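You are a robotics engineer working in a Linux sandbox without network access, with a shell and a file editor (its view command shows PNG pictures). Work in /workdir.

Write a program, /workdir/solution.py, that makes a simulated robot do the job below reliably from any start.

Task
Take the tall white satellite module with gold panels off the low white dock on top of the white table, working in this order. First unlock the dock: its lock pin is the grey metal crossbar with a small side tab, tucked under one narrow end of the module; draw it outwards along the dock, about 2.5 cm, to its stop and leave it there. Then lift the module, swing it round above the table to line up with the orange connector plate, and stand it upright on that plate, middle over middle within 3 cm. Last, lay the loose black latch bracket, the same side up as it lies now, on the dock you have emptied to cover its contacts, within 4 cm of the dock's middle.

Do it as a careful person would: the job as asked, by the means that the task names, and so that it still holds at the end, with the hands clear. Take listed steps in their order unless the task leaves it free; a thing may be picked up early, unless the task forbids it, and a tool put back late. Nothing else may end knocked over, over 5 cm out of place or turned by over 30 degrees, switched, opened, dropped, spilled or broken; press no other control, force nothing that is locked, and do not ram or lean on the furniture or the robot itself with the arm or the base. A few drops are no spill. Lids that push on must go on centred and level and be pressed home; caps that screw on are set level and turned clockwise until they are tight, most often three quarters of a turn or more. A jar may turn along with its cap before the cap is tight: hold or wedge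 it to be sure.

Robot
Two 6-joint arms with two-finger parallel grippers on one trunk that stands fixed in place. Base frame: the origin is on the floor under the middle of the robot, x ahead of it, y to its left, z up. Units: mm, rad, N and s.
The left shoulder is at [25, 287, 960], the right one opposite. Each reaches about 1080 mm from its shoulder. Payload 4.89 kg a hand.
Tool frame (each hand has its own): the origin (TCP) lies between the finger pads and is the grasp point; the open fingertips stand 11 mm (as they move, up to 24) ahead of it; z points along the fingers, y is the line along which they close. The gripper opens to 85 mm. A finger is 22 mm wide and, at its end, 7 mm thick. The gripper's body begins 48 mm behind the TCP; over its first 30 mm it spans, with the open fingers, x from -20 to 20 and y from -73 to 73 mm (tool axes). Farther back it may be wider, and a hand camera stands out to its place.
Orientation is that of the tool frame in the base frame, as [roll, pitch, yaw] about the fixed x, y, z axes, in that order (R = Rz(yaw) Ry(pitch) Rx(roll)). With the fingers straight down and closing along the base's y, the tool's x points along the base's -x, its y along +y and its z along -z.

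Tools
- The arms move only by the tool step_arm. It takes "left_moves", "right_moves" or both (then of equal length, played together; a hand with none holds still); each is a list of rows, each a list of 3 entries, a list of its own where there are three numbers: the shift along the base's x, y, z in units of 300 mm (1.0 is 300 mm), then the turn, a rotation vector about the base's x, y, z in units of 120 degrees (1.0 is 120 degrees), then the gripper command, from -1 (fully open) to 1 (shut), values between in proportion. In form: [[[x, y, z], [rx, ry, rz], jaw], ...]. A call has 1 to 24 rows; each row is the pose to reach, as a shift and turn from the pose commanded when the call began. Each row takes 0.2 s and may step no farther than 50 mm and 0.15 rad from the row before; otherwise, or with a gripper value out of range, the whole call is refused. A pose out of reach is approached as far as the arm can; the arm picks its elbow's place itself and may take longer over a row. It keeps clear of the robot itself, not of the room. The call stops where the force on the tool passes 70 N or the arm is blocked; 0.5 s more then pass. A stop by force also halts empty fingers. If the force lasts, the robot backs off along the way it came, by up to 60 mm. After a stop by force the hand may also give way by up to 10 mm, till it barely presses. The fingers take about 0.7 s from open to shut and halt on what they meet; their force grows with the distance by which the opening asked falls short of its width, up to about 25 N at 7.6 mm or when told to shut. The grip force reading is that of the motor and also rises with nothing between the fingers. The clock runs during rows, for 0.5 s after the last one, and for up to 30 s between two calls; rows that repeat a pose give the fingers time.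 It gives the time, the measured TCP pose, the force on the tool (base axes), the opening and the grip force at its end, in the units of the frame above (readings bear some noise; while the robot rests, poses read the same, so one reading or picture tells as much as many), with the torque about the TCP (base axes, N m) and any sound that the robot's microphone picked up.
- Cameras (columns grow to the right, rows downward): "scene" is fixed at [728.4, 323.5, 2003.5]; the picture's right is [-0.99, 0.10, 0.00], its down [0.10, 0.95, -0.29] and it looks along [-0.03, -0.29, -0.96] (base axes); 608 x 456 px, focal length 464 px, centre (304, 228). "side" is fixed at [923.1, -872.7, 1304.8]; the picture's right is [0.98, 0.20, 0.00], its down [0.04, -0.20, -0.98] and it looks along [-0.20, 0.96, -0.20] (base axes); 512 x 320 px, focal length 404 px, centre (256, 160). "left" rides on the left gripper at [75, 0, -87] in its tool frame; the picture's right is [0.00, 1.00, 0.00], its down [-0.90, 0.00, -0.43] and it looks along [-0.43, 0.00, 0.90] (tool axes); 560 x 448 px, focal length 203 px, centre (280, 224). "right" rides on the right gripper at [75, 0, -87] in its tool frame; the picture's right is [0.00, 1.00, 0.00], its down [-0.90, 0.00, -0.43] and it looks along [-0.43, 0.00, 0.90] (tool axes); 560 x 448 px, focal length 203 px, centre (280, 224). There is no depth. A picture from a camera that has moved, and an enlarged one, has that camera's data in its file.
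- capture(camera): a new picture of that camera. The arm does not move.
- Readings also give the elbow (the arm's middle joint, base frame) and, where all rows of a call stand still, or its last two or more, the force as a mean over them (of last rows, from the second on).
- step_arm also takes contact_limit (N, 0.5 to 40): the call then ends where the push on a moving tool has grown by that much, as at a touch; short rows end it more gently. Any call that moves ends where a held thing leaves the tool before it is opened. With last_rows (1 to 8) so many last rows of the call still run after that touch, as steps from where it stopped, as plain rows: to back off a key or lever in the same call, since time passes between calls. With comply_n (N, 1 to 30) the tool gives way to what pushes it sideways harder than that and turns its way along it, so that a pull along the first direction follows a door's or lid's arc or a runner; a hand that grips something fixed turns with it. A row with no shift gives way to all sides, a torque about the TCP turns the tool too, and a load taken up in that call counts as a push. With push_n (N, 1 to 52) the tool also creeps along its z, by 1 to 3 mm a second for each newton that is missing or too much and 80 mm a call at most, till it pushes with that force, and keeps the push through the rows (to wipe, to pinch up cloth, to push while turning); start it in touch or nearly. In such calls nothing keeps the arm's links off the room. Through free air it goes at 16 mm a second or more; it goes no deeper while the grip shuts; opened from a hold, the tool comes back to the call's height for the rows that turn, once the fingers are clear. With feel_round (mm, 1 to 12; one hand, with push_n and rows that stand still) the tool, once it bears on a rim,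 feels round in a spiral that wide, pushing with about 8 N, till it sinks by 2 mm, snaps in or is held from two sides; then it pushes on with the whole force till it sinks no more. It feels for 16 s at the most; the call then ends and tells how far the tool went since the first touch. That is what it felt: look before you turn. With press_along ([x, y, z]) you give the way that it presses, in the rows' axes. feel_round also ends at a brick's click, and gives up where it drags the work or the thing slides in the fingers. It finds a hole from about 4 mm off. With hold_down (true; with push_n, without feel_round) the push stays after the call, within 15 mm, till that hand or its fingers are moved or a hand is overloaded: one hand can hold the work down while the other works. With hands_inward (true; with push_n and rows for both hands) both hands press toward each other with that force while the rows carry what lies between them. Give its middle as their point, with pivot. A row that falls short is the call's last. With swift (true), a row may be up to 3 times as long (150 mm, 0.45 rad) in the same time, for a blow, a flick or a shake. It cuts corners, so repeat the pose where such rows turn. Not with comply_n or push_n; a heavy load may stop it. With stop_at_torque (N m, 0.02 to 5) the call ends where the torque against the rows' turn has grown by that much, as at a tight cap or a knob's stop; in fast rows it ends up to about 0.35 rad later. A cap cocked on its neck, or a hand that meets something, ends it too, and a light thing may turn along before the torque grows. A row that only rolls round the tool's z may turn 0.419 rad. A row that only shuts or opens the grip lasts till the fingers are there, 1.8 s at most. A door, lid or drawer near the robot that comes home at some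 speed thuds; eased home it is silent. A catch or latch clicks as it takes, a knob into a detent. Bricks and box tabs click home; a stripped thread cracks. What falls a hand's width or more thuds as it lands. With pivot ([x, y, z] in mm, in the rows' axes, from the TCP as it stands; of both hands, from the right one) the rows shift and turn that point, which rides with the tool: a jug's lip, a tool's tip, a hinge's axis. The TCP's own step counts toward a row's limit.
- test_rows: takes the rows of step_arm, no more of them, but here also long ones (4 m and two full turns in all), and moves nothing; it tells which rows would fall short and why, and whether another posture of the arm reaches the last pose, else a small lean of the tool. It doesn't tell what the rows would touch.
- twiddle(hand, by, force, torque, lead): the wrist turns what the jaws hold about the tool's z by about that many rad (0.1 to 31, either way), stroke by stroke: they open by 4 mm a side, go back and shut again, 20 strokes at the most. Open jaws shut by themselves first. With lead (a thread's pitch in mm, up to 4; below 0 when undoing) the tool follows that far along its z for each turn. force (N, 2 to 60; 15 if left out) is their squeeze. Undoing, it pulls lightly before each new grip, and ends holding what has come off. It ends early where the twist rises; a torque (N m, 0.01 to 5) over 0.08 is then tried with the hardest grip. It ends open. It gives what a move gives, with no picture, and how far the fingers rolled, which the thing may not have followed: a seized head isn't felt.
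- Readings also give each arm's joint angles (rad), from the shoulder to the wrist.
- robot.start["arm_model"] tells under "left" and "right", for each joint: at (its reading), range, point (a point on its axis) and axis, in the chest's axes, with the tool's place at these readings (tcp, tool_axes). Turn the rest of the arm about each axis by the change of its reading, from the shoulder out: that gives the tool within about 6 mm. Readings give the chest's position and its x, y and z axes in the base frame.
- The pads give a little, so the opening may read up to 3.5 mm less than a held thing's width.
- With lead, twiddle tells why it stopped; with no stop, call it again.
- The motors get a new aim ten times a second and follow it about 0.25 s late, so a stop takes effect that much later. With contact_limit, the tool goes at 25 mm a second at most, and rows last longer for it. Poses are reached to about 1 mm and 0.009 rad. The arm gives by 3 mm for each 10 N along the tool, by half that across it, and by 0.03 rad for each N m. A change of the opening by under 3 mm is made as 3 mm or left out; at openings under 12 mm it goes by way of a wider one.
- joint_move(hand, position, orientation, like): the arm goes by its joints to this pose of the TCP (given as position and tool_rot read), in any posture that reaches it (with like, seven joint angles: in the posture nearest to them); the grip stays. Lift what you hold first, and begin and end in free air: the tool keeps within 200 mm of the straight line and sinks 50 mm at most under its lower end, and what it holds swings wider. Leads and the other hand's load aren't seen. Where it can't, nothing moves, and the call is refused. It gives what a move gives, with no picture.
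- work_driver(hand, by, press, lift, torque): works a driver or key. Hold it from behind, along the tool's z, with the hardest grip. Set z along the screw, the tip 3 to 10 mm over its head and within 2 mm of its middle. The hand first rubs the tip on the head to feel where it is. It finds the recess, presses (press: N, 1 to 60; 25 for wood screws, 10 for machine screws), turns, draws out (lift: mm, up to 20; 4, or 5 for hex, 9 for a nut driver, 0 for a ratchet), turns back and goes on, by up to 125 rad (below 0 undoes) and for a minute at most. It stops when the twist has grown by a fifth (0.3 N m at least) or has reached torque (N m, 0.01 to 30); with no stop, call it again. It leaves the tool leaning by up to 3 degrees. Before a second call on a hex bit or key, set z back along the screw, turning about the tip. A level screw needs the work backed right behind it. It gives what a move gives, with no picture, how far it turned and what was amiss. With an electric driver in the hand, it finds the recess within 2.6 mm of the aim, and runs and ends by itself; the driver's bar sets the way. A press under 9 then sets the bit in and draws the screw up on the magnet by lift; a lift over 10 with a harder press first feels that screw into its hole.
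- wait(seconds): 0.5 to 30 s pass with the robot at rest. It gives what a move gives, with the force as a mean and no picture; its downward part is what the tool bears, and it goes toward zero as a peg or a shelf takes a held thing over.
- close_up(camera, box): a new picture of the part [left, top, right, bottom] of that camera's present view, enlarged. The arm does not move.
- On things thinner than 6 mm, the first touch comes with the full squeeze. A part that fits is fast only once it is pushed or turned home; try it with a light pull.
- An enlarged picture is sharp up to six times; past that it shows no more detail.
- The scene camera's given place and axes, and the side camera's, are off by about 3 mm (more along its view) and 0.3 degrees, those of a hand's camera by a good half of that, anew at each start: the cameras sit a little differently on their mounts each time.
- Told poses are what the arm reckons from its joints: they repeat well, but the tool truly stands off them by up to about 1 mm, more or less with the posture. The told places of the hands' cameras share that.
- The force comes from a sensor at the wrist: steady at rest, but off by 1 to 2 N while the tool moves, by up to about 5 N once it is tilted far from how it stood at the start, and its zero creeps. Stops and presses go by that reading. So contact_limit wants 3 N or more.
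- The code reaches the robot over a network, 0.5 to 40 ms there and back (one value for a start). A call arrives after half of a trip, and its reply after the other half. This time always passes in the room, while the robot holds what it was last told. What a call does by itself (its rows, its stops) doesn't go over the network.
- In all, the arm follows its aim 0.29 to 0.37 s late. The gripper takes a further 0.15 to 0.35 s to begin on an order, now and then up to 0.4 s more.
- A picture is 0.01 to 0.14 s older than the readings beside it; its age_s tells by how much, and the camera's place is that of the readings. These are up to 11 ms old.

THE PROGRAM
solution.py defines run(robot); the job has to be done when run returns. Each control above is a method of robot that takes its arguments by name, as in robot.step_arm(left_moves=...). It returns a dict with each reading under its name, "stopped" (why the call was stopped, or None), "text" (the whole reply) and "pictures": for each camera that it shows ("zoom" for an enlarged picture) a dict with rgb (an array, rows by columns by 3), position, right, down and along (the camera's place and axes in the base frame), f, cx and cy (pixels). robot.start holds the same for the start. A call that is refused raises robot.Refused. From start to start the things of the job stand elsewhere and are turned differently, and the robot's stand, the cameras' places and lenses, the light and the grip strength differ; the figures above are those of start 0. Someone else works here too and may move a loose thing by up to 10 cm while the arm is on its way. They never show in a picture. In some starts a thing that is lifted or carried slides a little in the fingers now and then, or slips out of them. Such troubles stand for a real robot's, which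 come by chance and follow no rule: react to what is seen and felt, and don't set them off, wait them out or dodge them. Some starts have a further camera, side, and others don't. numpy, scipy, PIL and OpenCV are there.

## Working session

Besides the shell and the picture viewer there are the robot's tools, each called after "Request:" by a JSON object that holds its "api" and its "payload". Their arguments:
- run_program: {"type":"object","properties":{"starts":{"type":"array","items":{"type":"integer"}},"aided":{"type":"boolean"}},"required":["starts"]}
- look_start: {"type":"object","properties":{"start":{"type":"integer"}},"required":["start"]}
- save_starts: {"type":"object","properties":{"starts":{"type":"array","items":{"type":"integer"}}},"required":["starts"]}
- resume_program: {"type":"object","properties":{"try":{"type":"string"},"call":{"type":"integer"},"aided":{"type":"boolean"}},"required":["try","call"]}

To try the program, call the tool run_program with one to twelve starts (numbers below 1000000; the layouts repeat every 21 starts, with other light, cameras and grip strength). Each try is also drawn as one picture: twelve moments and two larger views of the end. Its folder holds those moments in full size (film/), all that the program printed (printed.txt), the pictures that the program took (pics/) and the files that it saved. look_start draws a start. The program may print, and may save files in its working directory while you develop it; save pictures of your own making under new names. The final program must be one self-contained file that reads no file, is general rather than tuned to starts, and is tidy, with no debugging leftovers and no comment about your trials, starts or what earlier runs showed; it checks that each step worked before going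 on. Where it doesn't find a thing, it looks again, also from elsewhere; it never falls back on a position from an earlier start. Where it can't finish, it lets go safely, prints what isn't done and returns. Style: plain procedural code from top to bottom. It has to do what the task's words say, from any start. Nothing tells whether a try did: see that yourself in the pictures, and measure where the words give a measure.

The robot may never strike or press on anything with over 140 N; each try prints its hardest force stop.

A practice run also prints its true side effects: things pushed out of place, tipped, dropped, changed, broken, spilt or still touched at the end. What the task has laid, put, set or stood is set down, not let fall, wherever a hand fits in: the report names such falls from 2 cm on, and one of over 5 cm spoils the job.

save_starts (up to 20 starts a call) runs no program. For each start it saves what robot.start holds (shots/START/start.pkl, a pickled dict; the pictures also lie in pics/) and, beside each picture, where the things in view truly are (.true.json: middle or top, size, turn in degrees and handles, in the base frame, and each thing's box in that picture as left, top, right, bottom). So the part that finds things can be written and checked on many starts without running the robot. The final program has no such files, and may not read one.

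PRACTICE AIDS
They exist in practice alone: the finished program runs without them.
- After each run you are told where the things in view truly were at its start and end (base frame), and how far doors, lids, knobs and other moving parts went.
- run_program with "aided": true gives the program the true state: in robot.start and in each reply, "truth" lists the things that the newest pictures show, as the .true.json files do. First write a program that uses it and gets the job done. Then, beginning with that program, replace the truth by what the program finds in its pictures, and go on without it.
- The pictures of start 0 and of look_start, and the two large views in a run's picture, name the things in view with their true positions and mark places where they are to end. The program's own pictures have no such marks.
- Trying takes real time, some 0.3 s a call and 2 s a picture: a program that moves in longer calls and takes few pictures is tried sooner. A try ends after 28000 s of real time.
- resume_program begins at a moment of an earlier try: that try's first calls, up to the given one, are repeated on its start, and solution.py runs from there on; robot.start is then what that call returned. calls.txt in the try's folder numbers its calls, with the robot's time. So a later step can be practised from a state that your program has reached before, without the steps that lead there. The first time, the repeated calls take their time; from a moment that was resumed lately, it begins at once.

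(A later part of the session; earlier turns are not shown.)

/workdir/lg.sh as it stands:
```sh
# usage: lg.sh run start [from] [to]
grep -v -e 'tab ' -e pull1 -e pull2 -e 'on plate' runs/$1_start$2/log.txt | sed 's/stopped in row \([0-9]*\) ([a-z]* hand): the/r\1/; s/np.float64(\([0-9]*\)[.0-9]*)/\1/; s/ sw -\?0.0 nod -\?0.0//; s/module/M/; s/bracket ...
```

```bash
cd /workdir; ls; wc -l src/*; sh lg.sh 062 369 | tail -80
```

```text
__pycache__
ba.py
ba2.py
ed.py
gr.sh
lg.sh
lib.py
log.txt
mk.sh
mm.py
o1.py
old
pics
runs
shots
sm.sh
solution.py
src
src_v1
start0
summ.py
sv.py
t1.py
t10.py
t11.py
t12.py
t13.py
t14.py
t15.py
t16.py
t17.py
t2.py
t3.py
t4.py
t5.py
t6.py
t7.py
t8.py
t9.py
util.py
v
vz.py
  356 src/a_motion.py
  203 src/b_vision.py
   91 src/c_find.py
  227 src/d_plan.py
  458 src/e_task.py
    7 src/x_br.py
    3 src/x_dock.py
   18 src/x_drop.py
   36 src/x_grip.py
   18 src/x_lag.py
    3 src/x_n.py
   23 src/x_peek.py
    8 src/x_r.py
   20 src/x_res.py
   21 src/x_seat.py
   39 src/x_stand.py
   24 src/x_views.py
   29 src/z_log.py
 1584 total
286s watch M R [735.9 136.8 967.8 yaw -34.7 sw 2.1 nod -0.1] 0.98 slid [-3.1 -0.7 -0.3] -0.20
286s beyond R -1.20 [-1.  -1.4  0.2] | F[-1, 2, -10] op 25.1 N 24.7 
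287s rolled R | F[-1, 4, -9] op 25.7 N 25.5 
289s watch M R [731.0 130.2 965.0 yaw -34.8 sw 1.9 nod -0.1] 0.99 slid [-3.2 -0.3 -0.4] 1.90
289s stood R [-0.8 -9.6 -0.6 yaw 0.4 sw 1.9 nod -0.1] -12.19 | F[0, 4, -6] op 25.7 N 26.1 r6 force
293s watch M R [729.4 119.3 986.3 yaw -35.7 sw 16.2 nod -2.9] 0.95 slid [-2.8  0.6 -3.2] 7.70
293s watch plate R [737.4 137.6 920.7 yaw 144.8 sw -0.0 nod -0.1] 1.00
293s miss R [-2.7 28.6  9.8] 0.40 | F[0, 2, -14] op 26.4 N 27.0 
295s watch M R [761.5 167.8 994.6 yaw -36.1 sw 9.2 nod -3.2] 0.85 slid [-3.2  0.9 -3.2] 8.10
295s watch plate R [736.7 137.3 921.0 yaw 145.0 sw -0.0 nod -0.1] 0.99
295s miss R [ -1.7 -31.5  -4.3] 1.10 | F[-1, 2, -14] op 26.4 N 26.9 
299s watch M R [741.8 141.9 991.1 yaw -35.1 sw 9.5 nod -2.9] 0.91 slid [-3.2  0.6 -3. ] 8.30
299s watch plate R [736.9 137.6 921.2 yaw 144.7] 1.00
299s miss R [ 0.7  1.4 -0.6] -0.20 | F[0, 2, -14] op 26.4 N 26.5 
304s touch R -0.80 | F[-1, 1, -9] op 26.4 N 27.0 r13 forc
304s watch M R [743.1 144.0 977.7 yaw -34.6 sw 9.0 nod -3.0] 0.98 slid [-2.9  1.3 -3.1] 8.40
306s rolled R | F[-1, 3, -9] op 26.4 N 26.8 
306s watch M R [743.1 142.4 969.0 yaw -34.6 sw 2.6 nod -0.2] 0.99 slid [-3.5  0.4 -2.5] 8.30
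306s beyond R 8.40 [1.7 7.5 0.8] | F[-1, 3, -9] op 26.4 N 26.8 
308s watch M R [742.2 140.9 968.5 yaw -34.7 sw 2.4 nod -0.1] 1.00 slid [-3.4  1.1 -2.9] 8.20
308s beyond R 6.40 [1.9 5.8 0.5] | F[0, 3, -10] op 26.4 N 26.6 
309s watch M R [741.1 139.5 968.4 yaw -34.8 sw 2.1 nod -0.1] 0.99 slid [-3.4  1.1 -2.8] 7.90
309s beyond R 4.70 [1.9 4.  0.6] | F[0, 3, -11] op 26.4 N 26.7 
311s watch M R [739.9 136.8 968.6 yaw -34.6 sw 2.0 nod -0.3] 0.96 slid [-3.6  0.4 -2.8] 7.60
311s beyond R 2.30 [2.3 1.1 1.1] | F[0, 2, -11] op 26.4 N 26.6 
312s watch M R [737.5 134.8 968.0 yaw -34.5 sw 2.4 nod -0.2] 1.00 slid [-3.4  1.  -3. ] 7.90
312s beyond R -1.90 [ 1.5 -1.9  0.1] | F[-1, 2, -10] op 26.4 N 26.8 
314s rolled R | F[-1, 3, -12] op 26.7 N 26.6 
316s watch M R [717.8 103.6 957.7 yaw -35.3 sw 9.2 nod -0.1] 0.98 slid [-2.8  2.7 -5.7] 17.30
316s stood R [4.0 -38.8 -8.0 yaw -0.1 sw 9.2 nod -0.1] -54.77 | F[0, 2, -8] op 26.7 N 26.7 r8 force
320s watch M R [708.3 102.2 990.1 yaw -34.3 sw 22.5 nod -1.6] 0.98 slid [-2.5  3.6 -7.5] 21.40
320s watch plate R [736.9 136.9 920.3 yaw 144.8 sw 0.0 nod -0.1] 1.00
320s miss R [ 1.1 56.   9.4] -0.90 | F[-1, 1, -15] op 26.7 N 26.9 
322s watch M R [747.2 159.6 997.0 yaw -33.6 sw 19.2 nod -0.9] 0.89 slid [-2.5  3.8 -7.7] 21.90
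322s watch plate R [736.7 136.9 920.7 yaw 144.9 sw -0.0 nod -0.1] 0.98
322s miss R [  3.  -14.6  -0.9] -1.40 | F[-1, 2, -14] op 26.7 N 26.8 
326s watch M R [737.0 145.5 996.8 yaw -34.8 sw 20.1 nod -0.4] 0.88 slid [-2.3  4.2 -8.1] 22.70
326s watch plate R [736.6 136.8 920.9 yaw 144.9 sw -0.0 nod -0.1] 0.99
326s miss R [ 2.2  2.9 -0.3] -0.30 | F[-1, 2, -14] op 26.7 N 26.6 
329s watch M R [740.5 146.5 995.7 yaw -34.7 sw 20.0 nod -0.4] 0.88 slid [-2.5  4.2 -8.1] 22.70
329s watch plate R [736.7 136.8 920.9 yaw 144.9 sw -0.0 nod -0.1] 1.00
329s miss R [0.2 0.1 0.6] -0.40 | F[-1, 2, -14] op 26.7 N 26.8 
336s touch R -1.00 | F[0, 2, -13] op 26.7 N 27.0 r14 forc
336s watch M R [739.4 149.1 983.0 yaw -34.5 sw 19.7 nod 0.1] 0.92 slid [-2.6  4.  -8.2] 22.50
340s rolled R | F[1, 3, -6] op 26.7 N 27.2 
340s watch M R [736.6 145.3 968.7 yaw -34.2 sw 2.8 nod -0.0] 0.94 slid [-2.7  4.6 -7.7] 22.90
340s beyond R 7.80 [-5.8  6.9  0.8] | F[1, 3, -6] op 26.7 N 27.2 
342s watch M R [736.5 145.2 968.2 yaw -34.1 sw 2.3 nod -0.0] 0.94 slid [-2.3  4.8 -7.9] 22.30
342s beyond R 7.60 [-5.9  6.8  0.7] | F[0, 4, -8] op 26.7 N 26.8 
344s watch M R [735.8 143.4 968.4 yaw -34.0 sw 2.0 nod -0.1] 0.94 slid [-2.9  4.3 -7.7] 22.00
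344s beyond R 6.20 [-5.6  4.9  1.1] | F[0, 5, -9] op 26.7 N 27.1 
345s watch M R [734.1 141.4 968.5 yaw -34.1 sw 1.9 nod -0.2] 0.94 slid [-3.2  4.3 -7.3] 21.90
345s beyond R 3.90 [-5.7  2.3  1.4] | F[0, 4, -9] op 26.7 N 26.8 
347s watch M R [732.4 136.3 968.1 yaw -34.1 sw 2.2 nod -0.4] 0.94 slid [-2.8  4.2 -7.6] 21.50
347s beyond R -2.20 [-4.1 -2.9  0.7] | F[-1, 3, -9] op 26.7 N 26.5 
349s rolled R | F[1, 3, -5] op 23.9 N 20.7 
351s watch M R [705.7 96.1 960.9 yaw -33.9 sw 12.2 nod -0.2] 0.91 slid [ -2.8   7.5 -10.9] 34.70
351s stood R [-2.0 -51.1 -4.5 yaw 1.2 sw 12.2 nod -0.2] -66.24 | F[0, 4, -4] op 23.9 N 26.2 r6 force
357s    !! R 33.60 r6 held thing L the tool; the commanded pose is now the measured one [ 0.64  0.64  0.87  2.31  1.87 -1.84] | F[0, 3, 0] op 0.0 N 19.4 stopped in r
357s release R | F[0, 3, 0] op 0.0 N 19.4 r6 held 
375s sighting M scene [621.5 206.5 964.0 yaw 134.6] 0.36
375s sighting M scene [590.1 233.7 932.9 yaw 134.2 sw 1.8 nod -7.9] 0.32
409s sighting M R [400.3 33.0 958.4 yaw 43.9 sw -28.6 nod -1.5] 0.51
409s sighting M R [440.5 -39.8 956.6 yaw -133.9 sw 7.9 nod -3.6] 0.43
447s sighting M L [475.0 239.8 989.4 yaw -134.3 sw -4.1 nod -6.7] 0.64
466s inspect M L [475.0 239.8 989.4 yaw -134.3 sw -4.1 nod -6.7] 0.00
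466s inspect askew M L [392.7 358.7 1025.2 yaw 53.5 sw -34.3 nod -18.1] 0.25
471s sighting M scene [621.7 206.5 964.0 yaw 134.5] 0.35
471s sighting M scene [624.3 205.4 975.0 yaw 134.5] 0.33
506s sighting M R [454.8 30.8 945.6 yaw -138.0 sw 16.9 nod 11.2] 0.48
506s sighting M R [440.2 -33.0 947.5 yaw -134.1 sw 8.5 nod -2.5] 0.46
543s sighting M L [471.2 214.4 1002.1 yaw -133.9 sw -7.5 nod -12.8] 0.63
559s inspect M L [471.2 214.4 1002.1 yaw -133.9 sw -7.5 nod -12.8] 0.00
559s inspect askew M L [444.1 336.2 1021.2 yaw 41.9 sw -36.2 nod -15.7] 0.27
559s sighting M L [479.2 235.0 991.5 yaw -134.4 sw -5.6 nod -7.4] 0.62
563s inspect M L [479.2 235.0 991.5 yaw -134.4 sw -5.6 nod -7.4] 0.00
563s inspect askew M L [391.1 372.3 1024.9 yaw -128.3 sw 36.3 nod 21.3] 0.25
577s sighting M L [751.6 725.8 1038.9 yaw 38.2 sw 11.4 nod -30.3] 0.46
577s sighting M L [763.1 757.0 1006.8 yaw 38.5 sw 9.5 nod -27.8] 0.45
610s STOPPED the M was not found
```

```bash
cd /workdir; cat src/e_task.py
```

```text
# ---------------------------------------------------------------- close looks

def nearest_hands(pose):
    return HANDS if pose[1, 3] > 0 else HANDS[::-1]


def wall_view(hand, module):
    """The direction from which a hand best sees the markers in one of the module's walls."""
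    across = module[:3, 1] * np.sign(module[:3, 1] @ (ARM_BASE * MIRROR[hand] - module[:3, 3]))
    return across + 0.4 * Z


def inspect(job, name):
    """Measures a thing at rest with a hand's camera. False if it is not where it was thought to be."""
    pose = job.things[name]
    for hand in nearest_hands(pose):
        park(job, OTHER[hand])
        view = (wall_view(hand, pose), 400) if name == 'module' else (np.array([-0.4, 0, 1]), 320, ['module'])
        if viewpoint(job, hand, spot(pose, 0, 0, SIZE[name][2] / 2), *view):
            picture = snap(job, hand, corners(pose, SIZE[name], 25))
            groups = [[guess] for guess in twisted(pose, (0, -3, 3))]
            seen, share = search(picture, name, groups, 21, upright=name != 'module' and tilt_of(pose) < 1.5)
            log(job, 'inspect', name, hand, seen, share)
            if share < 0.6 and name != 'plate':
                askew, better = askew_fit(picture, name, pose)
                log(job, 'inspect askew', name, hand, askew, better)
                if better > 0.65:
                    seen, share = askew, better
            if share > 0.5:
                job.things[name] = standing(name, seen)
            return share > 0.5
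    raise Trouble(f'no camera could be brought to the {name}')


def measure(job, name):
    """Brings a thing's pose up to date, searching for it if it has moved."""
    search = sightings(job, name)
    while not inspect(job, name):
        job.things[name] = next(search)
    return job.things[name]


# ---------------------------------------------------------------- step 1: the lock pin

TAB = np.array([84.0, -69.5, 73.0])     # the lock pin's tab in the dock's frame, while locked
PIN_TRAVEL = 26.0


def pin_grip(job):
    """A hand, and its pose for pinching the tab from the side, camera underneath."""
    dock = job.things['dock']
    for slope, hand in product((45, 40, 50, 35, 55), nearest_hands(dock)):
        z = Y * np.sin(np.radians(slope)) - Z * np.cos(np.radians(slope))
        pose = pointing(TAB - 17 * z, z, -Y)
        stations = dock @ np.array([pose @ shift(0, 0, -STAND_OFF), pose, shift(PIN_TRAVEL + 9) @ pose])
        if arm_room(job, hand, stations, ['dock', 'module']).min() > 4:
            return hand, pose
    raise Trouble('no arm reaches the lock pin')


def unlock(job):
    hand, pose = pin_grip(job)
    dock = job.things['dock']
    park(job, OTHER[hand])
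    drawn = 0.0
    for short in (0, 3, -2, 5):
        grip = dock @ shift(drawn) @ pose @ shift(0, 0, -short)
        job.jaw[hand] = 40
        travel(job, hand, grip @ shift(0, 0, -STAND_OFF))
        follow(job, hand, [grip @ shift(0, 0, -20)], 20)
        follow(job, hand, [grip], 4, contact_limit=6)
        set_jaw(job, hand, 0)
        squeeze = job.reading[hand + '_finger_force']
        log(job, 'tab', hand)
        at_stop = False
        if 4.5 < opening(job, hand) < 12:
            follow(job, hand, [shift(*(PIN_TRAVEL - 6 - drawn) * dock[:3, 0]) @ tool(job, hand)], 4, contact_limit=20)
            log(job, 'pull1', hand)
            at_stop = not follow(job, hand, [shift(*14 * dock[:3, 0]) @ tool(job, hand)], 1, contact_limit=5)
            drawn = spot(inverse(dock) @ tool(job, hand))[0] - TAB[0]
            at_stop = at_stop and drawn > PIN_TRAVEL - 5 and 4.5 < opening(job, hand) < 12
            log(job, 'pull2', hand, drawn)
        if at_stop:     # the tab may spring back as the pinch ends, so one finger pushes it home
            set_jaw(job, hand, 18)
            follow(job, hand, [shift(*10 * dock[:3, 0]) @ tool(job, hand)], 1, contact_limit=3)
            log(job, 'pull2 nudge', hand, spot(inverse(dock) @ tool(job, hand))[0] - TAB[0] - drawn)
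        set_jaw(job, hand, 36)
        follow(job, hand, [tool(job, hand) @ shift(0, 0, -STAND_OFF)], 20)
        if at_stop:
            job.grips = {'module': module_grips(squeeze), 'bracket': bracket_grips()}
            return
    raise Trouble('the lock pin is not drawn to its stop')


# ---------------------------------------------------------------- carrying

def open_for(job, hand, name, grip):
    """Readies the hand for a grip: its fingers open as it travels."""
    job.load, job.width = name, grip.width
    job.jaw[hand] = min(grip.width + 22, 85)


def holds(job, hand):
    return abs(opening(job, hand) - job.width) < 9


def carry(job, hand, way, pace, **options):
    """Moves the held thing. False if it has left the fingers."""
    if not follow(job, hand, way, pace, **options) and holds(job, hand):
        raise Trouble(f'the arm was stopped while carrying the {job.load}')
    return holds(job, hand)


def transfer(job, hand, way):
    """Carries the held thing along its way, and on higher up if it touches something. False if it has left the fingers."""
    if follow(job, hand, way, 10, contact_limit=15) or not holds(job, hand):
        return holds(job, hand)
    log(job, 'blocked', hand)
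    here = tool(job, hand)
    rest = way[np.linalg.norm(spot(way) - spot(here), axis=1).argmin():]
    return carry(job, hand, shift(0, 0, 25) @ np.array([here, *rest]), 10, contact_limit=15)


def release(job, hand):
    """Lets go and backs away."""
    set_jaw(job, hand, min(job.width + 22, 85))
    job.holder = None
    here = tool(job, hand)
    follow(job, hand, [here @ shift(0, 0, -STAND_OFF) if job.load == 'module' else shift(0, 0, 45) @ here], 15)


# ---------------------------------------------------------------- step 2: the module

def lean_of(pose):
    """By how much the module's top leans towards its +y (its swing) and towards its +x (its nod)."""
    return np.degrees([np.arctan2(-pose[2, 1], pose[2, 2]), -np.arcsin(pose[2, 0])])


def grip_bar(job, hand, grip):
    """Shuts the fingers on the module's bar, as deep as they go. False if they do not sit well."""
    stand = job.things['module']
    pose, inward = stand @ grip.pose, stand[:3, :3] @ grip.inward
    open_for(job, hand, 'module', grip)
    travel(job, hand, stand @ grip.take[0])
    follow(job, hand, [pose @ shift(0, 0, -22)], 20)
    if not follow(job, hand, [shift(*-7 * inward) @ pose], 4, contact_limit=5):
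        log(job, 'early touch', hand)
        return False
    set_jaw(job, hand, grip.width + 2.5)
    log(job, 'narrow', hand)
    follow(job, hand, [shift(*7 * inward) @ pose], 1, contact_limit=6)
    log(job, 'deep', hand, round(inward @ gap(pose, tool(job, hand))[0], 1))
    for _ in range(4):
        set_jaw(job, hand, 0)
        log(job, 'bar shut', hand, round(opening(job, hand) - grip.width, 1))
        if opening(job, hand) < grip.width + 0.2:
            return holds(job, hand)
        job.jaw[hand] = grip.width + 4
        here = tool(job, hand)
        send(job, hand, [here] * 4 + [shift(*-inward * (1 + 1.3 * (opening(job, hand) - grip.width))) @ here])
    return False


def take_module(job, hand, grip):
    """Takes the module by its bar, tips it and lifts it. False if it is not held."""
    if not grip_bar(job, hand, grip):
        return False
    job.holder, job.in_hand = hand, inverse(grip.pose)
    stand = job.things['module']
    swing, nod = lean_of(stand)
    righted = level(*spot(stand, *EDGE) + 1.3 * abs(nod) * Z, yaw_of(stand)) @ shift(*-EDGE)
    way = [righted @ pose for pose in grip.take[2:-1] if lean_of(pose @ job.in_hand)[0] > swing]
    return carry(job, hand, [*way, lifted(grip, stand) @ grip.carried], 5, contact_limit=30)


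def watch(job, hand, grip, with_plate):
    """The other hand's look at the held module, and at the plate under it: their poses as that camera
    sees them (None for a thing that is not there)."""
    held, plate = tool(job, hand) @ job.in_hand, job.things['plate']
    picture = snap(job, OTHER[hand], np.vstack([corners(held, SIZE['module'], 30)] + [corners(plate, SIZE['plate'], 15)] * with_plate))
    nods = [held @ about(BAR, grip.pose[:3, 1], nod) for nod in (0, -3, 3, -6, 6, -9, 9, -13, 13)]
    groups = [[nod @ leaning(BAR, swing) for swing in range(-10, 23, 2)] for nod in nods]
    module, share = search(picture, 'module', groups, 12, upright=False)
    rel = inverse(tool(job, hand) @ inverse(grip.pose)) @ module
    log(job, 'watch', 'module', hand, module, share, 'slid', np.round(spot(rel, *BAR) - BAR, 1), round(lean_of(rel)[0], 1))
    if share < 0.5:
        return None, None
    job.in_hand = inverse(tool(job, hand)) @ module
    if not with_plate:
        return module, None
    picture['in_front'] = corners(module, (215, 112, 250))
    for span, twists in ((21, (-3, 0, 3)), (66, range(-15, 16, 5))):
        seen, share = search(picture, 'plate', [twisted(plate, twists)], span)
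        log(job, 'watch', 'plate', hand, seen, share)
        if share > 0.65:
            break
    if share < 0.45:
        return module, None
    job.things['plate'] = level(*seen[:2, 3], TABLE, yaw_of(seen))
    return module, seen


def look_at_seat(job, hand, grip, end, goal):
    """The held module's pose in the frame of its seat on the plate, or else of its end pose on the table."""
    module, plate = watch(job, hand, grip, goal is not None)
    if module is None or goal is not None and plate is None:
        return None
    return inverse(end if goal is None else level(*plate[:3, 3], yaw_of(plate)) @ SEATS[goal][0]) @ module


def line_up(job, hand, grip, end, goal, edge, over, play):
    """Brings the held module's lowest edge over its place, shifted by over, to within play.
    Gives the module's pose in that place's frame, or None."""
    for looks in range(8):
        off = look_at_seat(job, hand, grip, end, goal)
        if off is None:
            break
        miss = np.add(edge, over) + 75 * abs(off[2, 0]) * Z - spot(off, *edge)
        log(job, 'miss', hand, np.round(miss, 1), round(-yaw_of(off), 1))
        limit = play * (1 + looks / 7)
        twist = -yaw_of(off) if abs(yaw_of(off)) > 0.6 * limit else 0
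        if not twist and np.all(np.abs(miss) < limit * np.array([1.5, 1, 3])):
            return off
        aim = tool(job, hand) @ job.in_hand @ inverse(off) @ shift(*miss) @ about(spot(off, *edge), Z, twist) @ off
        poses = [aim @ about(BAR, X, more) @ inverse(job.in_hand) for more in range(0, 13, 4)]
        poses = [pose for pose in poses if arm_room(job, hand, pose, ['module'], ['module']) > 0]
        if not poses or not carry(job, hand, poses[:1], 10):
            break
    return None


def roll(job, hand, edge, rest=0.0):
    """Rolls the module about the edge it has landed on till it leans by rest. Gives the way the hand went."""
    here = tool(job, hand)
    module = here @ job.in_hand
    swing, nod = lean_of(module)
    pivot = np.add(edge, [75 * np.sign(nod), 0, 0])
    leans = np.linspace((swing, nod), (min(swing, rest) if rest else 0, 0), 9)
    rolls = [module @ inverse(leaning(pivot, swing, nod)) @ leaning(pivot, *lean) @ inverse(module) for lean in leans]
    way, bar = np.array(rolls) @ here, spot(module, *BAR)
    if arm_room(job, hand, np.array([*way, way[-1] @ shift(0, 0, -STAND_OFF)]), ['module'], ['module']).min() < 0:
        way = [shift(*spot(roll, *bar) - bar) @ here for roll in rolls]
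        log(job, 'plain roll')
    follow(job, hand, way, 6)
    log(job, 'rolled', hand)
    return list(way)


def beyond(job, hand, seat, module):
    """How far the module's landed edge lies outside its place. As the edge rests on the seat, any
    height that is seen between the two is an error along the line of sight, and is taken out."""
    edge = spot(inverse(seat) @ module, *EDGE)
    sight = edge - spot(inverse(seat) @ lens(job, OTHER[hand])['pose'])
    return edge[1] - edge[2] * sight[1] / sight[2] - EDGE[1]


def draw_in(job, hand, grip, seat):
    """Drags the landed edge in till the module is over the middle of its seat. Gives the way the hand went."""
    way = []
    for _ in range(7):
        module = watch(job, hand, grip, False)[0]
        step = 0 if module is None else beyond(job, hand, seat, module) - 0.6
        log(job, 'beyond', hand, round(step + 0.6, 1), np.round(spot(inverse(seat) @ module, *EDGE) - EDGE, 1))
        if step < 0.8:
            break
        way.append(shift(*-min(step, 3) * seat[:3, 1]) @ tool(job, hand))
        follow(job, hand, way[-1:], 1.5)
    return way


def hand_over_weight(job, hand):
    follow(job, hand, [shift(0, 0, -7) @ tool(job, hand)], 1, contact_limit=9)


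def stand_module(job, hand, grip, end, goal):
    """Stands the hovering module at its end pose, on a seat of the plate or on the table, under the other
    hand's eye. It hangs aslant, so it is landed on its lowest edge and rolled upright. On the plate's
    round barrels that edge lands beyond the crest and is drawn in when nearly upright. False if that fails."""
    edge, aside, height, play = {None: (EDGE, 0, 14, 4), 0: ((0, 42, 0), 0, 27, 1.5), 1: (EDGE, 7, 12, 1.5)}[goal]
    job.things['module'] = tool(job, hand) @ job.in_hand
    ahead = joints(hand, end @ np.array(grip.put))
    if not viewpoint(job, OTHER[hand], spot(end, 0, 0, 120), wall_view(OTHER[hand], end), 430, others=ahead):
        log(job, 'no viewpoint')
        return False
    for along in (0, 2.5, -2.5, 5, -5):
        off = line_up(job, hand, grip, end, goal, edge, (along, aside, height), play)
        if off is None:
            return False
        way = [tool(job, hand)]
        seat = way[0] @ job.in_hand @ inverse(off)
        drop = spot(off, *edge)[2] - 75 * abs(off[2, 0])
        if follow(job, hand, [shift(0, 0, 5 - drop) @ way[0]], 2, contact_limit=4):
            follow(job, hand, [shift(0, 0, -8 - drop) @ way[0]], 0.7, contact_limit=3)
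        log(job, 'touch', hand, round(tool(job, hand)[2, 3] - way[0][2, 3] + drop, 1))
        if way[0][2, 3] - tool(job, hand)[2, 3] > drop - 7 and watch(job, hand, grip, False)[0] is not None:
            if goal == 1:
                way += roll(job, hand, edge, 2.5) + draw_in(job, hand, grip, seat)
            way += roll(job, hand, edge)
            hand_over_weight(job, hand)
            module = watch(job, hand, grip, False)[0]
            off = None if module is None else inverse(seat) @ module
            log(job, 'stood', hand, off, beyond(job, hand, seat, module))
            standing_well = off is not None and tilt_of(off) < 4 and abs(off[2, 3]) < 7
            if standing_well and (goal != 1 or abs(beyond(job, hand, seat, module)) < 2.5):
                job.things['module'] = end
                return True
        if not holds(job, hand) or not carry(job, hand, way[::-1], 6):
            return False
    return False


def module_is_seated(job):
    pose = inverse(job.things['plate']) @ job.things['module']
    log(job, 'module on plate', pose)
    return np.hypot(*pose[:2, 3]) < 24 and 18 < pose[2, 3] < 52 and tilt_of(pose) < 4 and abs(wrap(2 * yaw_of(pose))) < 16


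def move_module(job):
    prices = [cost for _, cost in SEATS]

    def seats():
        return [(job.things['plate'] @ pose, price) for (pose, _), price in zip(SEATS, prices)]

    for _ in range(8):
        start = measure(job, 'module')
        if module_is_seated(job):
            return
        plate_in_view = box_distance(start[None, :3, 3], job.things['plate'], SIZE['plate']) > 40
        if plate_in_view:
            locate(job, 'plate')
        hand, grip, end, goal = plan(job, 'module', seats())
        log(job, 'plan', job.note, goal, end)
        park(job, OTHER[hand])
        held = take_module(job, hand, grip)
        for attempt in range(4):
            way = held and carry_way(job, 'module', hand, grip, start, end)
            held = held and transfer(job, hand, way)
            before = job.things['plate']
            if not held or stand_module(job, hand, grip, end, goal) or not holds(job, hand):
                break
            log(job, 'back', hand)
            park(job, OTHER[hand])
            held = transfer(job, hand, way[::-1])
            job.things['module'] = start
            if held:
                if plate_in_view:
                    locate(job, 'plate')
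                if goal is not None and np.linalg.norm(gap(before, job.things['plate'])[0]) < 15:
                    prices[goal] += 100
                _, _, end, goal = plan(job, 'module', seats(), (hand, grip))
                log(job, 'plan', job.note, goal, end)
                park(job, OTHER[hand])
        else:
            raise Trouble('the module cannot be stood on the plate')
        log(job, 'release', hand)
        release(job, hand)
        if job.things['module'] is not end:
            grip.cost += 10
            locate(job, 'module')
    raise Trouble('the module is not standing on the plate')


# ---------------------------------------------------------------- step 3: the bracket

def take_bracket(job, hand, grip):
    """Takes the bracket across its waist after a last look at it, and lifts it. False if it is not held."""
    stand = job.things['bracket']
    open_for(job, hand, 'bracket', grip)
    travel(job, hand, stand @ grip.take[0])
    picture = snap(job, hand, corners(stand, SIZE['bracket'], 25))
    seen, share = search(picture, 'bracket', [[stand]], 15)
    log(job, 'last look', hand, inverse(stand) @ seen, share)
    if share < 0.5:
        return False
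    stand = shift(*gap(stand, seen)[0][:2]) @ stand
    deeper = 5 if tilt_of(stand) > 3 else 0
    pose = stand @ shift(0, 0, -deeper) @ grip.pose
    follow(job, hand, [stand @ shift(0, 0, 30) @ grip.pose], 20)
    follow(job, hand, [pose], 4, contact_limit=5)
    if np.linalg.norm(gap(tool(job, hand), pose)[0]) > 6 + deeper:
        log(job, 'early touch', hand, np.round(gap(tool(job, hand), pose)[0], 1))
        return False
    set_jaw(job, hand, 0)
    log(job, 'waist shut', hand)
    if not holds(job, hand):
        return False
    job.holder = hand
    up = lifted(grip, stand)
    return carry(job, hand, [shift(*gap(stand, up)[0]) @ pose, up @ grip.pose], 8)


def bracket_is_laid(job):
    pose = inverse(job.things['dock']) @ job.things['bracket']
    log(job, 'bracket on dock', pose)
    return np.hypot(*pose[:2, 3]) < 27 and pose[2, 3] > 55 and tilt_of(pose) < 6 and abs(pose[0, 0]) > 0.75


def move_bracket(job):
    for _ in range(8):
        start = measure(job, 'bracket')
        if bracket_is_laid(job):
            return
        hand, grip, end, goal = plan(job, 'bracket', [(job.things['dock'] @ pose, cost) for pose, cost in BEDS])
        log(job, 'plan', job.note, goal, end)
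        park(job, OTHER[hand])
        if take_bracket(job, hand, grip) and transfer(job, hand, carry_way(job, 'bracket', hand, grip, start, end)):
            follow(job, hand, [shift(0, 0, -5) @ end @ grip.pose], 2, contact_limit=4)
            log(job, 'laid', hand, np.round(gap(end @ grip.pose, tool(job, hand))[0], 1))
            job.things['bracket'] = end
        release(job, hand)
        if job.things['bracket'] is not end:
            grip.cost += 10
            locate(job, 'bracket')
    raise Trouble('the bracket is not lying on the dock')


# ---------------------------------------------------------------- the job

def survey(job):
    """Finds the things. The dock is hidden under the module, which stands squarely on it."""
    for name in ('module', 'plate', 'bracket'):
        locate(job, name)
    clutter(job)
    module = measure(job, 'module')
    job.things['dock'] = level(*module[:2, 3], TABLE, yaw_of(module))


def put_down(job):
    """Sets down whatever is held, right where it is."""
    hand = job.holder
    if hand and holds(job, hand):
        follow(job, hand, [shift(0, 0, -160) @ tool(job, hand)], 4, contact_limit=4)
        if job.load == 'module':
            roll(job, hand, EDGE)
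            hand_over_weight(job, hand)
    if hand:
        release(job, hand)


def run(robot):
    job = begin(robot)
    steps = [(survey, 'find the things'), (unlock, 'unlock the dock'), (move_module, 'stand the module on the plate'),
             (move_bracket, 'lay the bracket on the dock'), (move_module, 'check that the module still stands on the plate')]
    try:
        while steps:
            steps[0][0](job)
            steps.pop(0)
    except (Trouble, robot.Refused) as trouble:
        print(f'Stopped: {trouble}. Not done:', '; '.join(text for _, text in steps))
        log(job, 'STOPPED', trouble)
    try:
        put_down(job)
        for hand in HANDS:
            park(job, hand)
    except (Trouble, robot.Refused) as trouble:
        print(f'The arms are not parked: {trouble}')
```

```bash
cd /workdir; cat src/a_motion.py
```

```text
"""Unlock the dock, stand the module on the orange plate, lay the bracket on the dock.

Units are mm, degrees and N. A pose is a 4 x 4 matrix in the base frame. A thing's own frame has
its origin in the middle of its underside, x along its length and z up. The module's x points to
the lock pin's end, and the long hinge bar by which it is carried is on its -y side.
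"""
from itertools import product
from types import SimpleNamespace

import cv2
import numpy as np
from scipy import ndimage
from scipy.spatial.distance import cdist
from scipy.spatial.transform import Rotation

X, Y, Z = np.eye(3)
HANDS = ('left', 'right')
OTHER = {'left': 'right', 'right': 'left'}


class Trouble(Exception):
    """A step did not work."""


# ---------------------------------------------------------------- poses

def shift(x=0.0, y=0.0, z=0.0):
    pose = np.eye(4)
    pose[:3, 3] = x, y, z
    return pose


def turn(axis, degrees):
    pose = np.eye(4)
    pose[:3, :3] = Rotation.from_rotvec(axis * np.radians(degrees)).as_matrix()
    return pose


def level(x, y, z, yaw):
    return shift(x, y, z) @ turn(Z, yaw)


def pointing(place, z, x):
    """The pose at this place whose z axis is z and whose x axis is nearest to x."""
    z = unit(z)
    x = unit(x - z * (z @ x))
    pose = shift(*place)
    pose[:3, :3] = np.column_stack([x, np.cross(z, x), z])
    return pose


def unit(v):
    return v / np.linalg.norm(v, axis=-1, keepdims=True)


def dot(a, b):
    return np.sum(a * b, axis=-1)


def inverse(pose):
    return np.linalg.inv(pose)


def apply(pose, points):
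    return np.asarray(points, float) @ np.swapaxes(pose[..., :3, :3], -1, -2) + pose[..., None, :3, 3]


def spot(pose, x=0.0, y=0.0, z=0.0):
    return pose[..., :3, :] @ np.array([x, y, z, 1.0])


def yaw_of(pose):
    return np.degrees(np.arctan2(pose[1, 0], pose[0, 0]))


def tilt_of(pose):
    return np.degrees(np.arccos(np.clip(pose[2, 2], -1, 1)))


def wrap(degrees):
    return (degrees + 180) % 360 - 180


def gap(a, b):
    """Shift and rotation vector (rad) that lead from pose a to pose b."""
    return b[:3, 3] - a[:3, 3], Rotation.from_matrix(b[:3, :3] @ a[:3, :3].T).as_rotvec()


def blend(a, b, part):
    move, spin = gap(a, b)
    pose = shift(*(a[:3, 3] + part * move))
    pose[:3, :3] = Rotation.from_rotvec(part * spin).as_matrix() @ a[:3, :3]
    return pose


# ---------------------------------------------------------------- the arms

ARM_BASE = np.array([60.0, -420.0, 960.0])      # the right arm's; the left arm is its mirror image
MIRROR = {'left': np.array([1, -1, 1]), 'right': np.array([1, 1, 1])}
UPPER_ARM, FOREARM, SIDE_STEP, WRIST, HAND = 425.0, 392.0, 134.0, 100.0, 242.0
JOINT_RANGE = np.array([[-2.8, 2.8], [-1.5, 1.85], [0.22, 2.7], [-1.05, 4.6], [0.3, 2.84], [-2.98, 2.98]])

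# Balls that wrap an arm: upper arm, forearm, wrist, then the hand (place in the tool frame, radius).
HAND_BALLS = np.array([[0, 0, -170, 46], [0, 0, -115, 44], [75, 0, -87, 30], [-55, 0, -100, 24],
                       [0, 38, -62, 34], [0, -38, -62, 34], [0, 50, -25, 22], [0, -50, -25, 22],
                       [0, 44, 5, 15], [0, -44, 5, 15], [0, 0, 10, 16]], float)
RADII = np.concatenate([[58] * 7, [62, 50, 46, 44, 44, 44, 44, 44, 44, 48], [50, 50], HAND_BALLS[:, 3]])
LINKS, FINGERS = 19, 7                          # how many balls wrap the links and the fingers


def joints(hand, poses):
    """Joint angles (rad) for tool poses, elbow up; nan where the arm cannot take the pose."""
    place, x, z = (poses[..., :3, k] * MIRROR[hand] for k in (3, 0, 2))
    wrist = place - HAND * z - ARM_BASE
    with np.errstate(invalid='ignore', divide='ignore'):
        q1 = np.arctan2(wrist[..., 1], wrist[..., 0]) - np.arcsin(SIDE_STEP / np.hypot(wrist[..., 0], wrist[..., 1]))
        out = np.stack([np.cos(q1), np.sin(q1), 0 * q1], -1)
        side = np.cross(Z, out)
        link = unit(np.cross(z, side))
        far, high = dot(wrist - WRIST * link, out), (wrist - WRIST * link)[..., 2]
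        q3 = np.arccos((far ** 2 + high ** 2 - UPPER_ARM ** 2 - FOREARM ** 2) / (2 * UPPER_ARM * FOREARM))
        q2 = np.arctan2(far, high) - np.arctan2(FOREARM * np.sin(q3), UPPER_ARM + FOREARM * np.cos(q3))
        q4 = (q2 + q3 - np.arctan2(-link[..., 2], dot(link, out)) + 1.3) % (2 * np.pi) - 1.3
        q = np.stack([q1, q2, q3, q4, np.arccos(dot(z, side)), np.arctan2(dot(np.cross(x, link), z), -dot(link, x))], -1)
        fine = np.all((q > JOINT_RANGE[:, 0]) & (q < JOINT_RANGE[:, 1]), -1)
    return np.where(fine[..., None], q, np.nan)


def reaches(hand, poses):
    return np.isfinite(joints(hand, poses)[..., 0])


def posture(hand, q):
    """Tool poses, and the middles of the balls that wrap the arm, for joint angles."""
    q1, q2, q3, q4, q5, q6 = np.moveaxis(np.asarray(q)[..., None], -2, 0)
    out = np.cos(q1) * X + np.sin(q1) * Y
    side = np.cross(Z, out)
    elbow = ARM_BASE + UPPER_ARM * (np.sin(q2) * out + np.cos(q2) * Z)
    end = elbow + FOREARM * (np.sin(q2 + q3) * out + np.cos(q2 + q3) * Z)
    link = np.cos(q2 + q3 - q4) * out - np.sin(q2 + q3 - q4) * Z
    wrist = end + SIDE_STEP * side + WRIST * link
    z = np.cos(q5) * side + np.sin(q5) * np.cross(side, link)
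    x = np.cross(link, z) * np.sin(q6) - link * np.cos(q6)
    balls = [ARM_BASE + (elbow - ARM_BASE) * k + 138 * side for k in np.linspace(0.2, 1, 7)]
    balls += [elbow + (end - elbow) * k + 7 * side for k in np.linspace(0, 1, 10)]
    balls += [end + SIDE_STEP * side, wrist]
    place, x, z = (wrist + HAND * z) * MIRROR[hand], x * MIRROR[hand], z * MIRROR[hand]
    poses = np.zeros(place.shape[:-1] + (4, 4))
    poses[..., :3, :] = np.stack([x, np.cross(z, x), z, place], -1)
    poses[..., 3, 3] = 1
    return poses, np.concatenate([np.stack(balls, -2) * MIRROR[hand], apply(poses, HAND_BALLS[:, :3])], -2)


def tool(job, hand):
    pose = shift(*job.reading[hand + '_position'])
    pose[:3, :3] = Rotation.from_euler('xyz', job.reading[hand + '_tool_rot']).as_matrix()
    return pose


def angles(job, hand):
    return np.delete(job.reading[hand + '_joint angles'], 2)


def opening(job, hand):
    return job.reading[hand + '_opening']


def force(job, hand):
    return np.array(job.reading[hand + '_contact_force'])


# ---------------------------------------------------------------- keeping clear

TABLE = 920.0
SIZE = {'module': (252, 112, 250), 'dock': (280, 128, 74), 'plate': (208, 133, 45), 'bracket': (148, 111, 21)}
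BOXES = {**{name: [size] for name, size in SIZE.items()}, 'module': [(252, 112, 205), (214, 104, 233), (158, 112, 250)]}
CHEST = (shift(20, 0, 0), (300, 1100, 900))
ARM_GAP = 60.0                                  # the robot does not let its arms come nearer than this


def box_distance(points, pose, size):
    beyond = np.abs(apply(inverse(pose), points) - [0, 0, size[2] / 2]) - np.array(size) / 2
    return np.linalg.norm(np.maximum(beyond, 0), axis=-1) + np.minimum(beyond.max(-1), 0)


def room(job, hand, q, touching=(), skip=(), others=None):
    """Clearance of the arm at joint angles q, with the other arm as it is or in each of the postures
    given. The fingers may meet the things that they are touching, and the hand may then go low."""
    balls = posture(hand, q)[1]
    clear = box_distance(balls, *CHEST)
    for other in posture(OTHER[hand], [angles(job, OTHER[hand])] if others is None else others)[1]:
        clear = np.minimum(clear, (cdist(balls.reshape(-1, 3), other) - RADII).min(-1).reshape(clear.shape) - ARM_GAP)
    own = np.linalg.norm(balls[..., LINKS + 1:, None, :] - balls[..., None, :LINKS - 2:2, :], axis=-1) - RADII[:LINKS - 2:2]
    clear[..., LINKS + 1:] = np.minimum(clear[..., LINKS + 1:], own.min(-1))
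    arm = slice(3, -FINGERS if touching else None)
    clear[..., arm] = np.minimum(clear[..., arm], balls[..., arm, 2] - TABLE - (0 if touching else 45))
    for name, pose in job.things.items():
        part = slice(-FINGERS if name in touching else None)
        for size in BOXES[name] * (name not in skip):
            clear[..., part] = np.minimum(clear[..., part], box_distance(balls[..., part, :], pose, size))
    return np.nan_to_num((clear - RADII).min(-1), nan=-1e3)


def joint_line(a, b):
    count = 2 + int(np.abs(b - a) @ [30, 28, 20, 12, 9, 7] * 0.6)
    return np.linspace(a, b, count)


def route(job, hand, goal, attempt=0):
    """Joint angles along a free way to the goal's joint angles, by a point in between if need be."""
    start = angles(job, hand)
    need = min(25, *(room(job, hand, np.array([start, goal])) - 3))
    spread = np.random.default_rng(attempt).normal(size=(600, 6)) * [0.45, 0.4, 0.4, 0.5, 0.4, 0.4]
    share = np.linspace(0, 1, 5)[np.arange(600) % 5, None]
    vias = np.clip(start + share * (goal - start) + spread * np.linspace(0, 1.5, 600)[:, None], *JOINT_RANGE.T)
    vias = vias[room(job, hand, vias) > need]
    length = np.linalg.norm(vias - start, axis=1) + np.linalg.norm(vias - goal, axis=1)
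    for via in [start, *vias[np.argsort(length)]][30 * attempt:]:
        way = np.vstack([joint_line(start, via), joint_line(via, goal)])
        if room(job, hand, way).min() > need:
            return way
    return None


# ---------------------------------------------------------------- moving

def send(job, hand, poses, **options):
    """One step_arm call through these tool poses. False if it was stopped."""
    here = tool(job, hand)
    steps = [gap(here, pose) for pose in poses]
    jaw = float(np.clip(1 - job.jaw[hand] / 42.5, -1, 1))
    rows = [[(move / 300).tolist(), (spin / np.radians(120)).tolist(), jaw] for move, spin in steps]
    job.reading = job.robot.step_arm(**{hand + '_moves': rows}, **options)
    return not job.reading['stopped']


def follow(job, hand, way, pace=42.0, **options):
    """Moves the tool along a list of poses by at most pace mm a row. False if it was stopped."""
    way = [tool(job, hand), *way]
    spans = [max(np.linalg.norm(move), 320 * np.linalg.norm(spin), 1e-6) for move, spin in map(gap, way, way[1:])]
    marks = np.concatenate([[0], np.cumsum(spans)])
    calls = int(marks[-1] // (20 * pace)) + 1
    for begin in np.arange(calls) * marks[-1] / calls:
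        count = int(marks[-1] / calls // pace) + 1
        strides = np.ones(1) if count == 1 else np.concatenate([[0.5], np.ones(count - 1), [0.5]])
        stops = np.interp(begin + np.cumsum(strides) / strides.sum() * marks[-1] / calls, marks, np.arange(len(way)))
        index = np.minimum(stops.astype(int), len(way) - 2)
        poses = [blend(way[k], way[k + 1], stop - k) for k, stop in zip(index, stops)]
        if not send(job, hand, poses, **options) or np.linalg.norm(gap(tool(job, hand), poses[-1])[0]) > 15:
            return False
    return True


def set_jaw(job, hand, width):
    job.jaw[hand] = width
    send(job, hand, [tool(job, hand)])


def parked(hand):
    return pointing(np.array([290.0, -500, 1270]) * MIRROR[hand], -Z, -X)


def travel(job, hand, goal):
    """Takes the empty hand to a tool pose by a free way, and by another if the arm falls short."""
    q = joints(hand, goal)
    for attempt in range(3):
        if np.abs(q - angles(job, hand)).max() < 0.005:
            return
        way = route(job, hand, q, attempt)
        if way is None and not np.allclose(goal, parked(hand)):
            park(job, OTHER[hand])
            park(job, hand)
            way = route(job, hand, q, attempt)
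        if way is not None and follow(job, hand, posture(hand, way)[0]):
            return
    raise Trouble(f'the {hand} arm found no free way')


def park(job, hand):
    if hand != job.holder:
        travel(job, hand, parked(hand))


# ---------------------------------------------------------------- pictures

def camera_pose(picture):
    return pointing(picture['position'], np.array(picture['along'], float), np.array(picture['right'], float))


def project(picture, points):
    seen = apply(inverse(picture['pose']), points)
    return picture['f'] * seen[..., :2] / np.maximum(seen[..., 2:], 1) + [picture['cx'] - 0.5, picture['cy'] - 0.5]


def lens(job, camera):
    """The camera's data as it stands now."""
    first = job.lenses[camera]
    return dict(first, pose=tool(job, camera) @ first['pose']) if camera in HANDS else first


def snap(job, camera, points=None):
    """A new picture, enlarged on these points if they are given."""
    view = lens(job, camera)
    full = np.array([view['cx'], view['cy']]) * 2
    if points is None:
        picture = job.robot.capture(camera=camera)['pictures'][camera]
    else:
        pixels = project(view, points)
        size = full * np.clip(np.max(np.ptp(pixels, axis=0) / full), 1 / 6, 1)
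        corner = np.clip((pixels.min(0) + pixels.max(0) - size) / 2, 0, full - size)
        box = [int(side) for side in (*corner, *(corner + size))]
        picture = job.robot.close_up(camera=camera, box=box)['pictures']['zoom']
    return dict(picture, pose=camera_pose(picture), camera=camera)


def corners(pose, size, margin=0.0):
    signs = np.array(list(product((-1, 1), repeat=3)))
    return apply(pose, signs * (np.array(size) / 2 + margin) + [0, 0, size[2] / 2])


def viewpoint(job, hand, target, towards, distance, hidden_by=(), others=()):
    """Takes the hand's camera to where it sees the target from about this direction and distance,
    clear of the postures that the other arm is going to take. False if there is no such place."""
    if hand == job.holder:
        return False
    mount = job.lenses[hand]['pose'][:3, 3]
    bearing, rise = np.degrees(np.arctan2(towards[1], towards[0])), np.degrees(np.arcsin(unit(towards)[2]))
    poses, costs = [], []
    for swing, lift, far, roll in product(range(-90, 91, 10), (-20, -10, 0, 10, 20), (1, 1.25, 1.6), (0, 90, 180, 270)):
        frame = shift(*target) @ turn(Z, bearing + swing) @ turn(Y, -90 - np.clip(rise + lift, 5, 88))
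        poses.append(frame @ shift(0, 0, -far * distance) @ turn(Z, roll) @ shift(*-mount))
        costs.append(abs(swing) + 1.5 * abs(lift) + 60 * (far - 1))
    poses = np.array(poses)
    q = joints(hand, poses)
    sight = np.linspace(spot(poses, *mount), target, 14, axis=1)[:, :-2]
    others = np.array([angles(job, OTHER[hand]), *others])
    free = (np.linalg.norm(sight[:, :, None] - posture(OTHER[hand], others[0])[1], axis=-1) - RADII).min((1, 2)) > 40
    for name in hidden_by:
        if name in job.things:
            free &= box_distance(sight, job.things[name], SIZE[name]).min(1) > 40
    costs = costs + 4 * np.abs(q - angles(job, hand)).sum(1)
    usable = np.flatnonzero(free & (room(job, hand, q, others=others) > 30))
    for k in usable[np.argsort(costs[usable])][:8]:
        if route(job, hand, q[k]) is not None:
            travel(job, hand, poses[k])
            return True
    return False


def begin(robot):
    job = SimpleNamespace(robot=robot, reading=robot.start, things={}, lenses={}, jaw=dict.fromkeys(HANDS, 85.0), holder=None)
    for camera in ('scene', *HANDS):
        picture = robot.start['pictures'][camera]
        carrier = tool(job, camera) if camera in HANDS else np.eye(4)
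        job.lenses[camera] = dict(picture, pose=inverse(carrier) @ camera_pose(picture))
    return job
```

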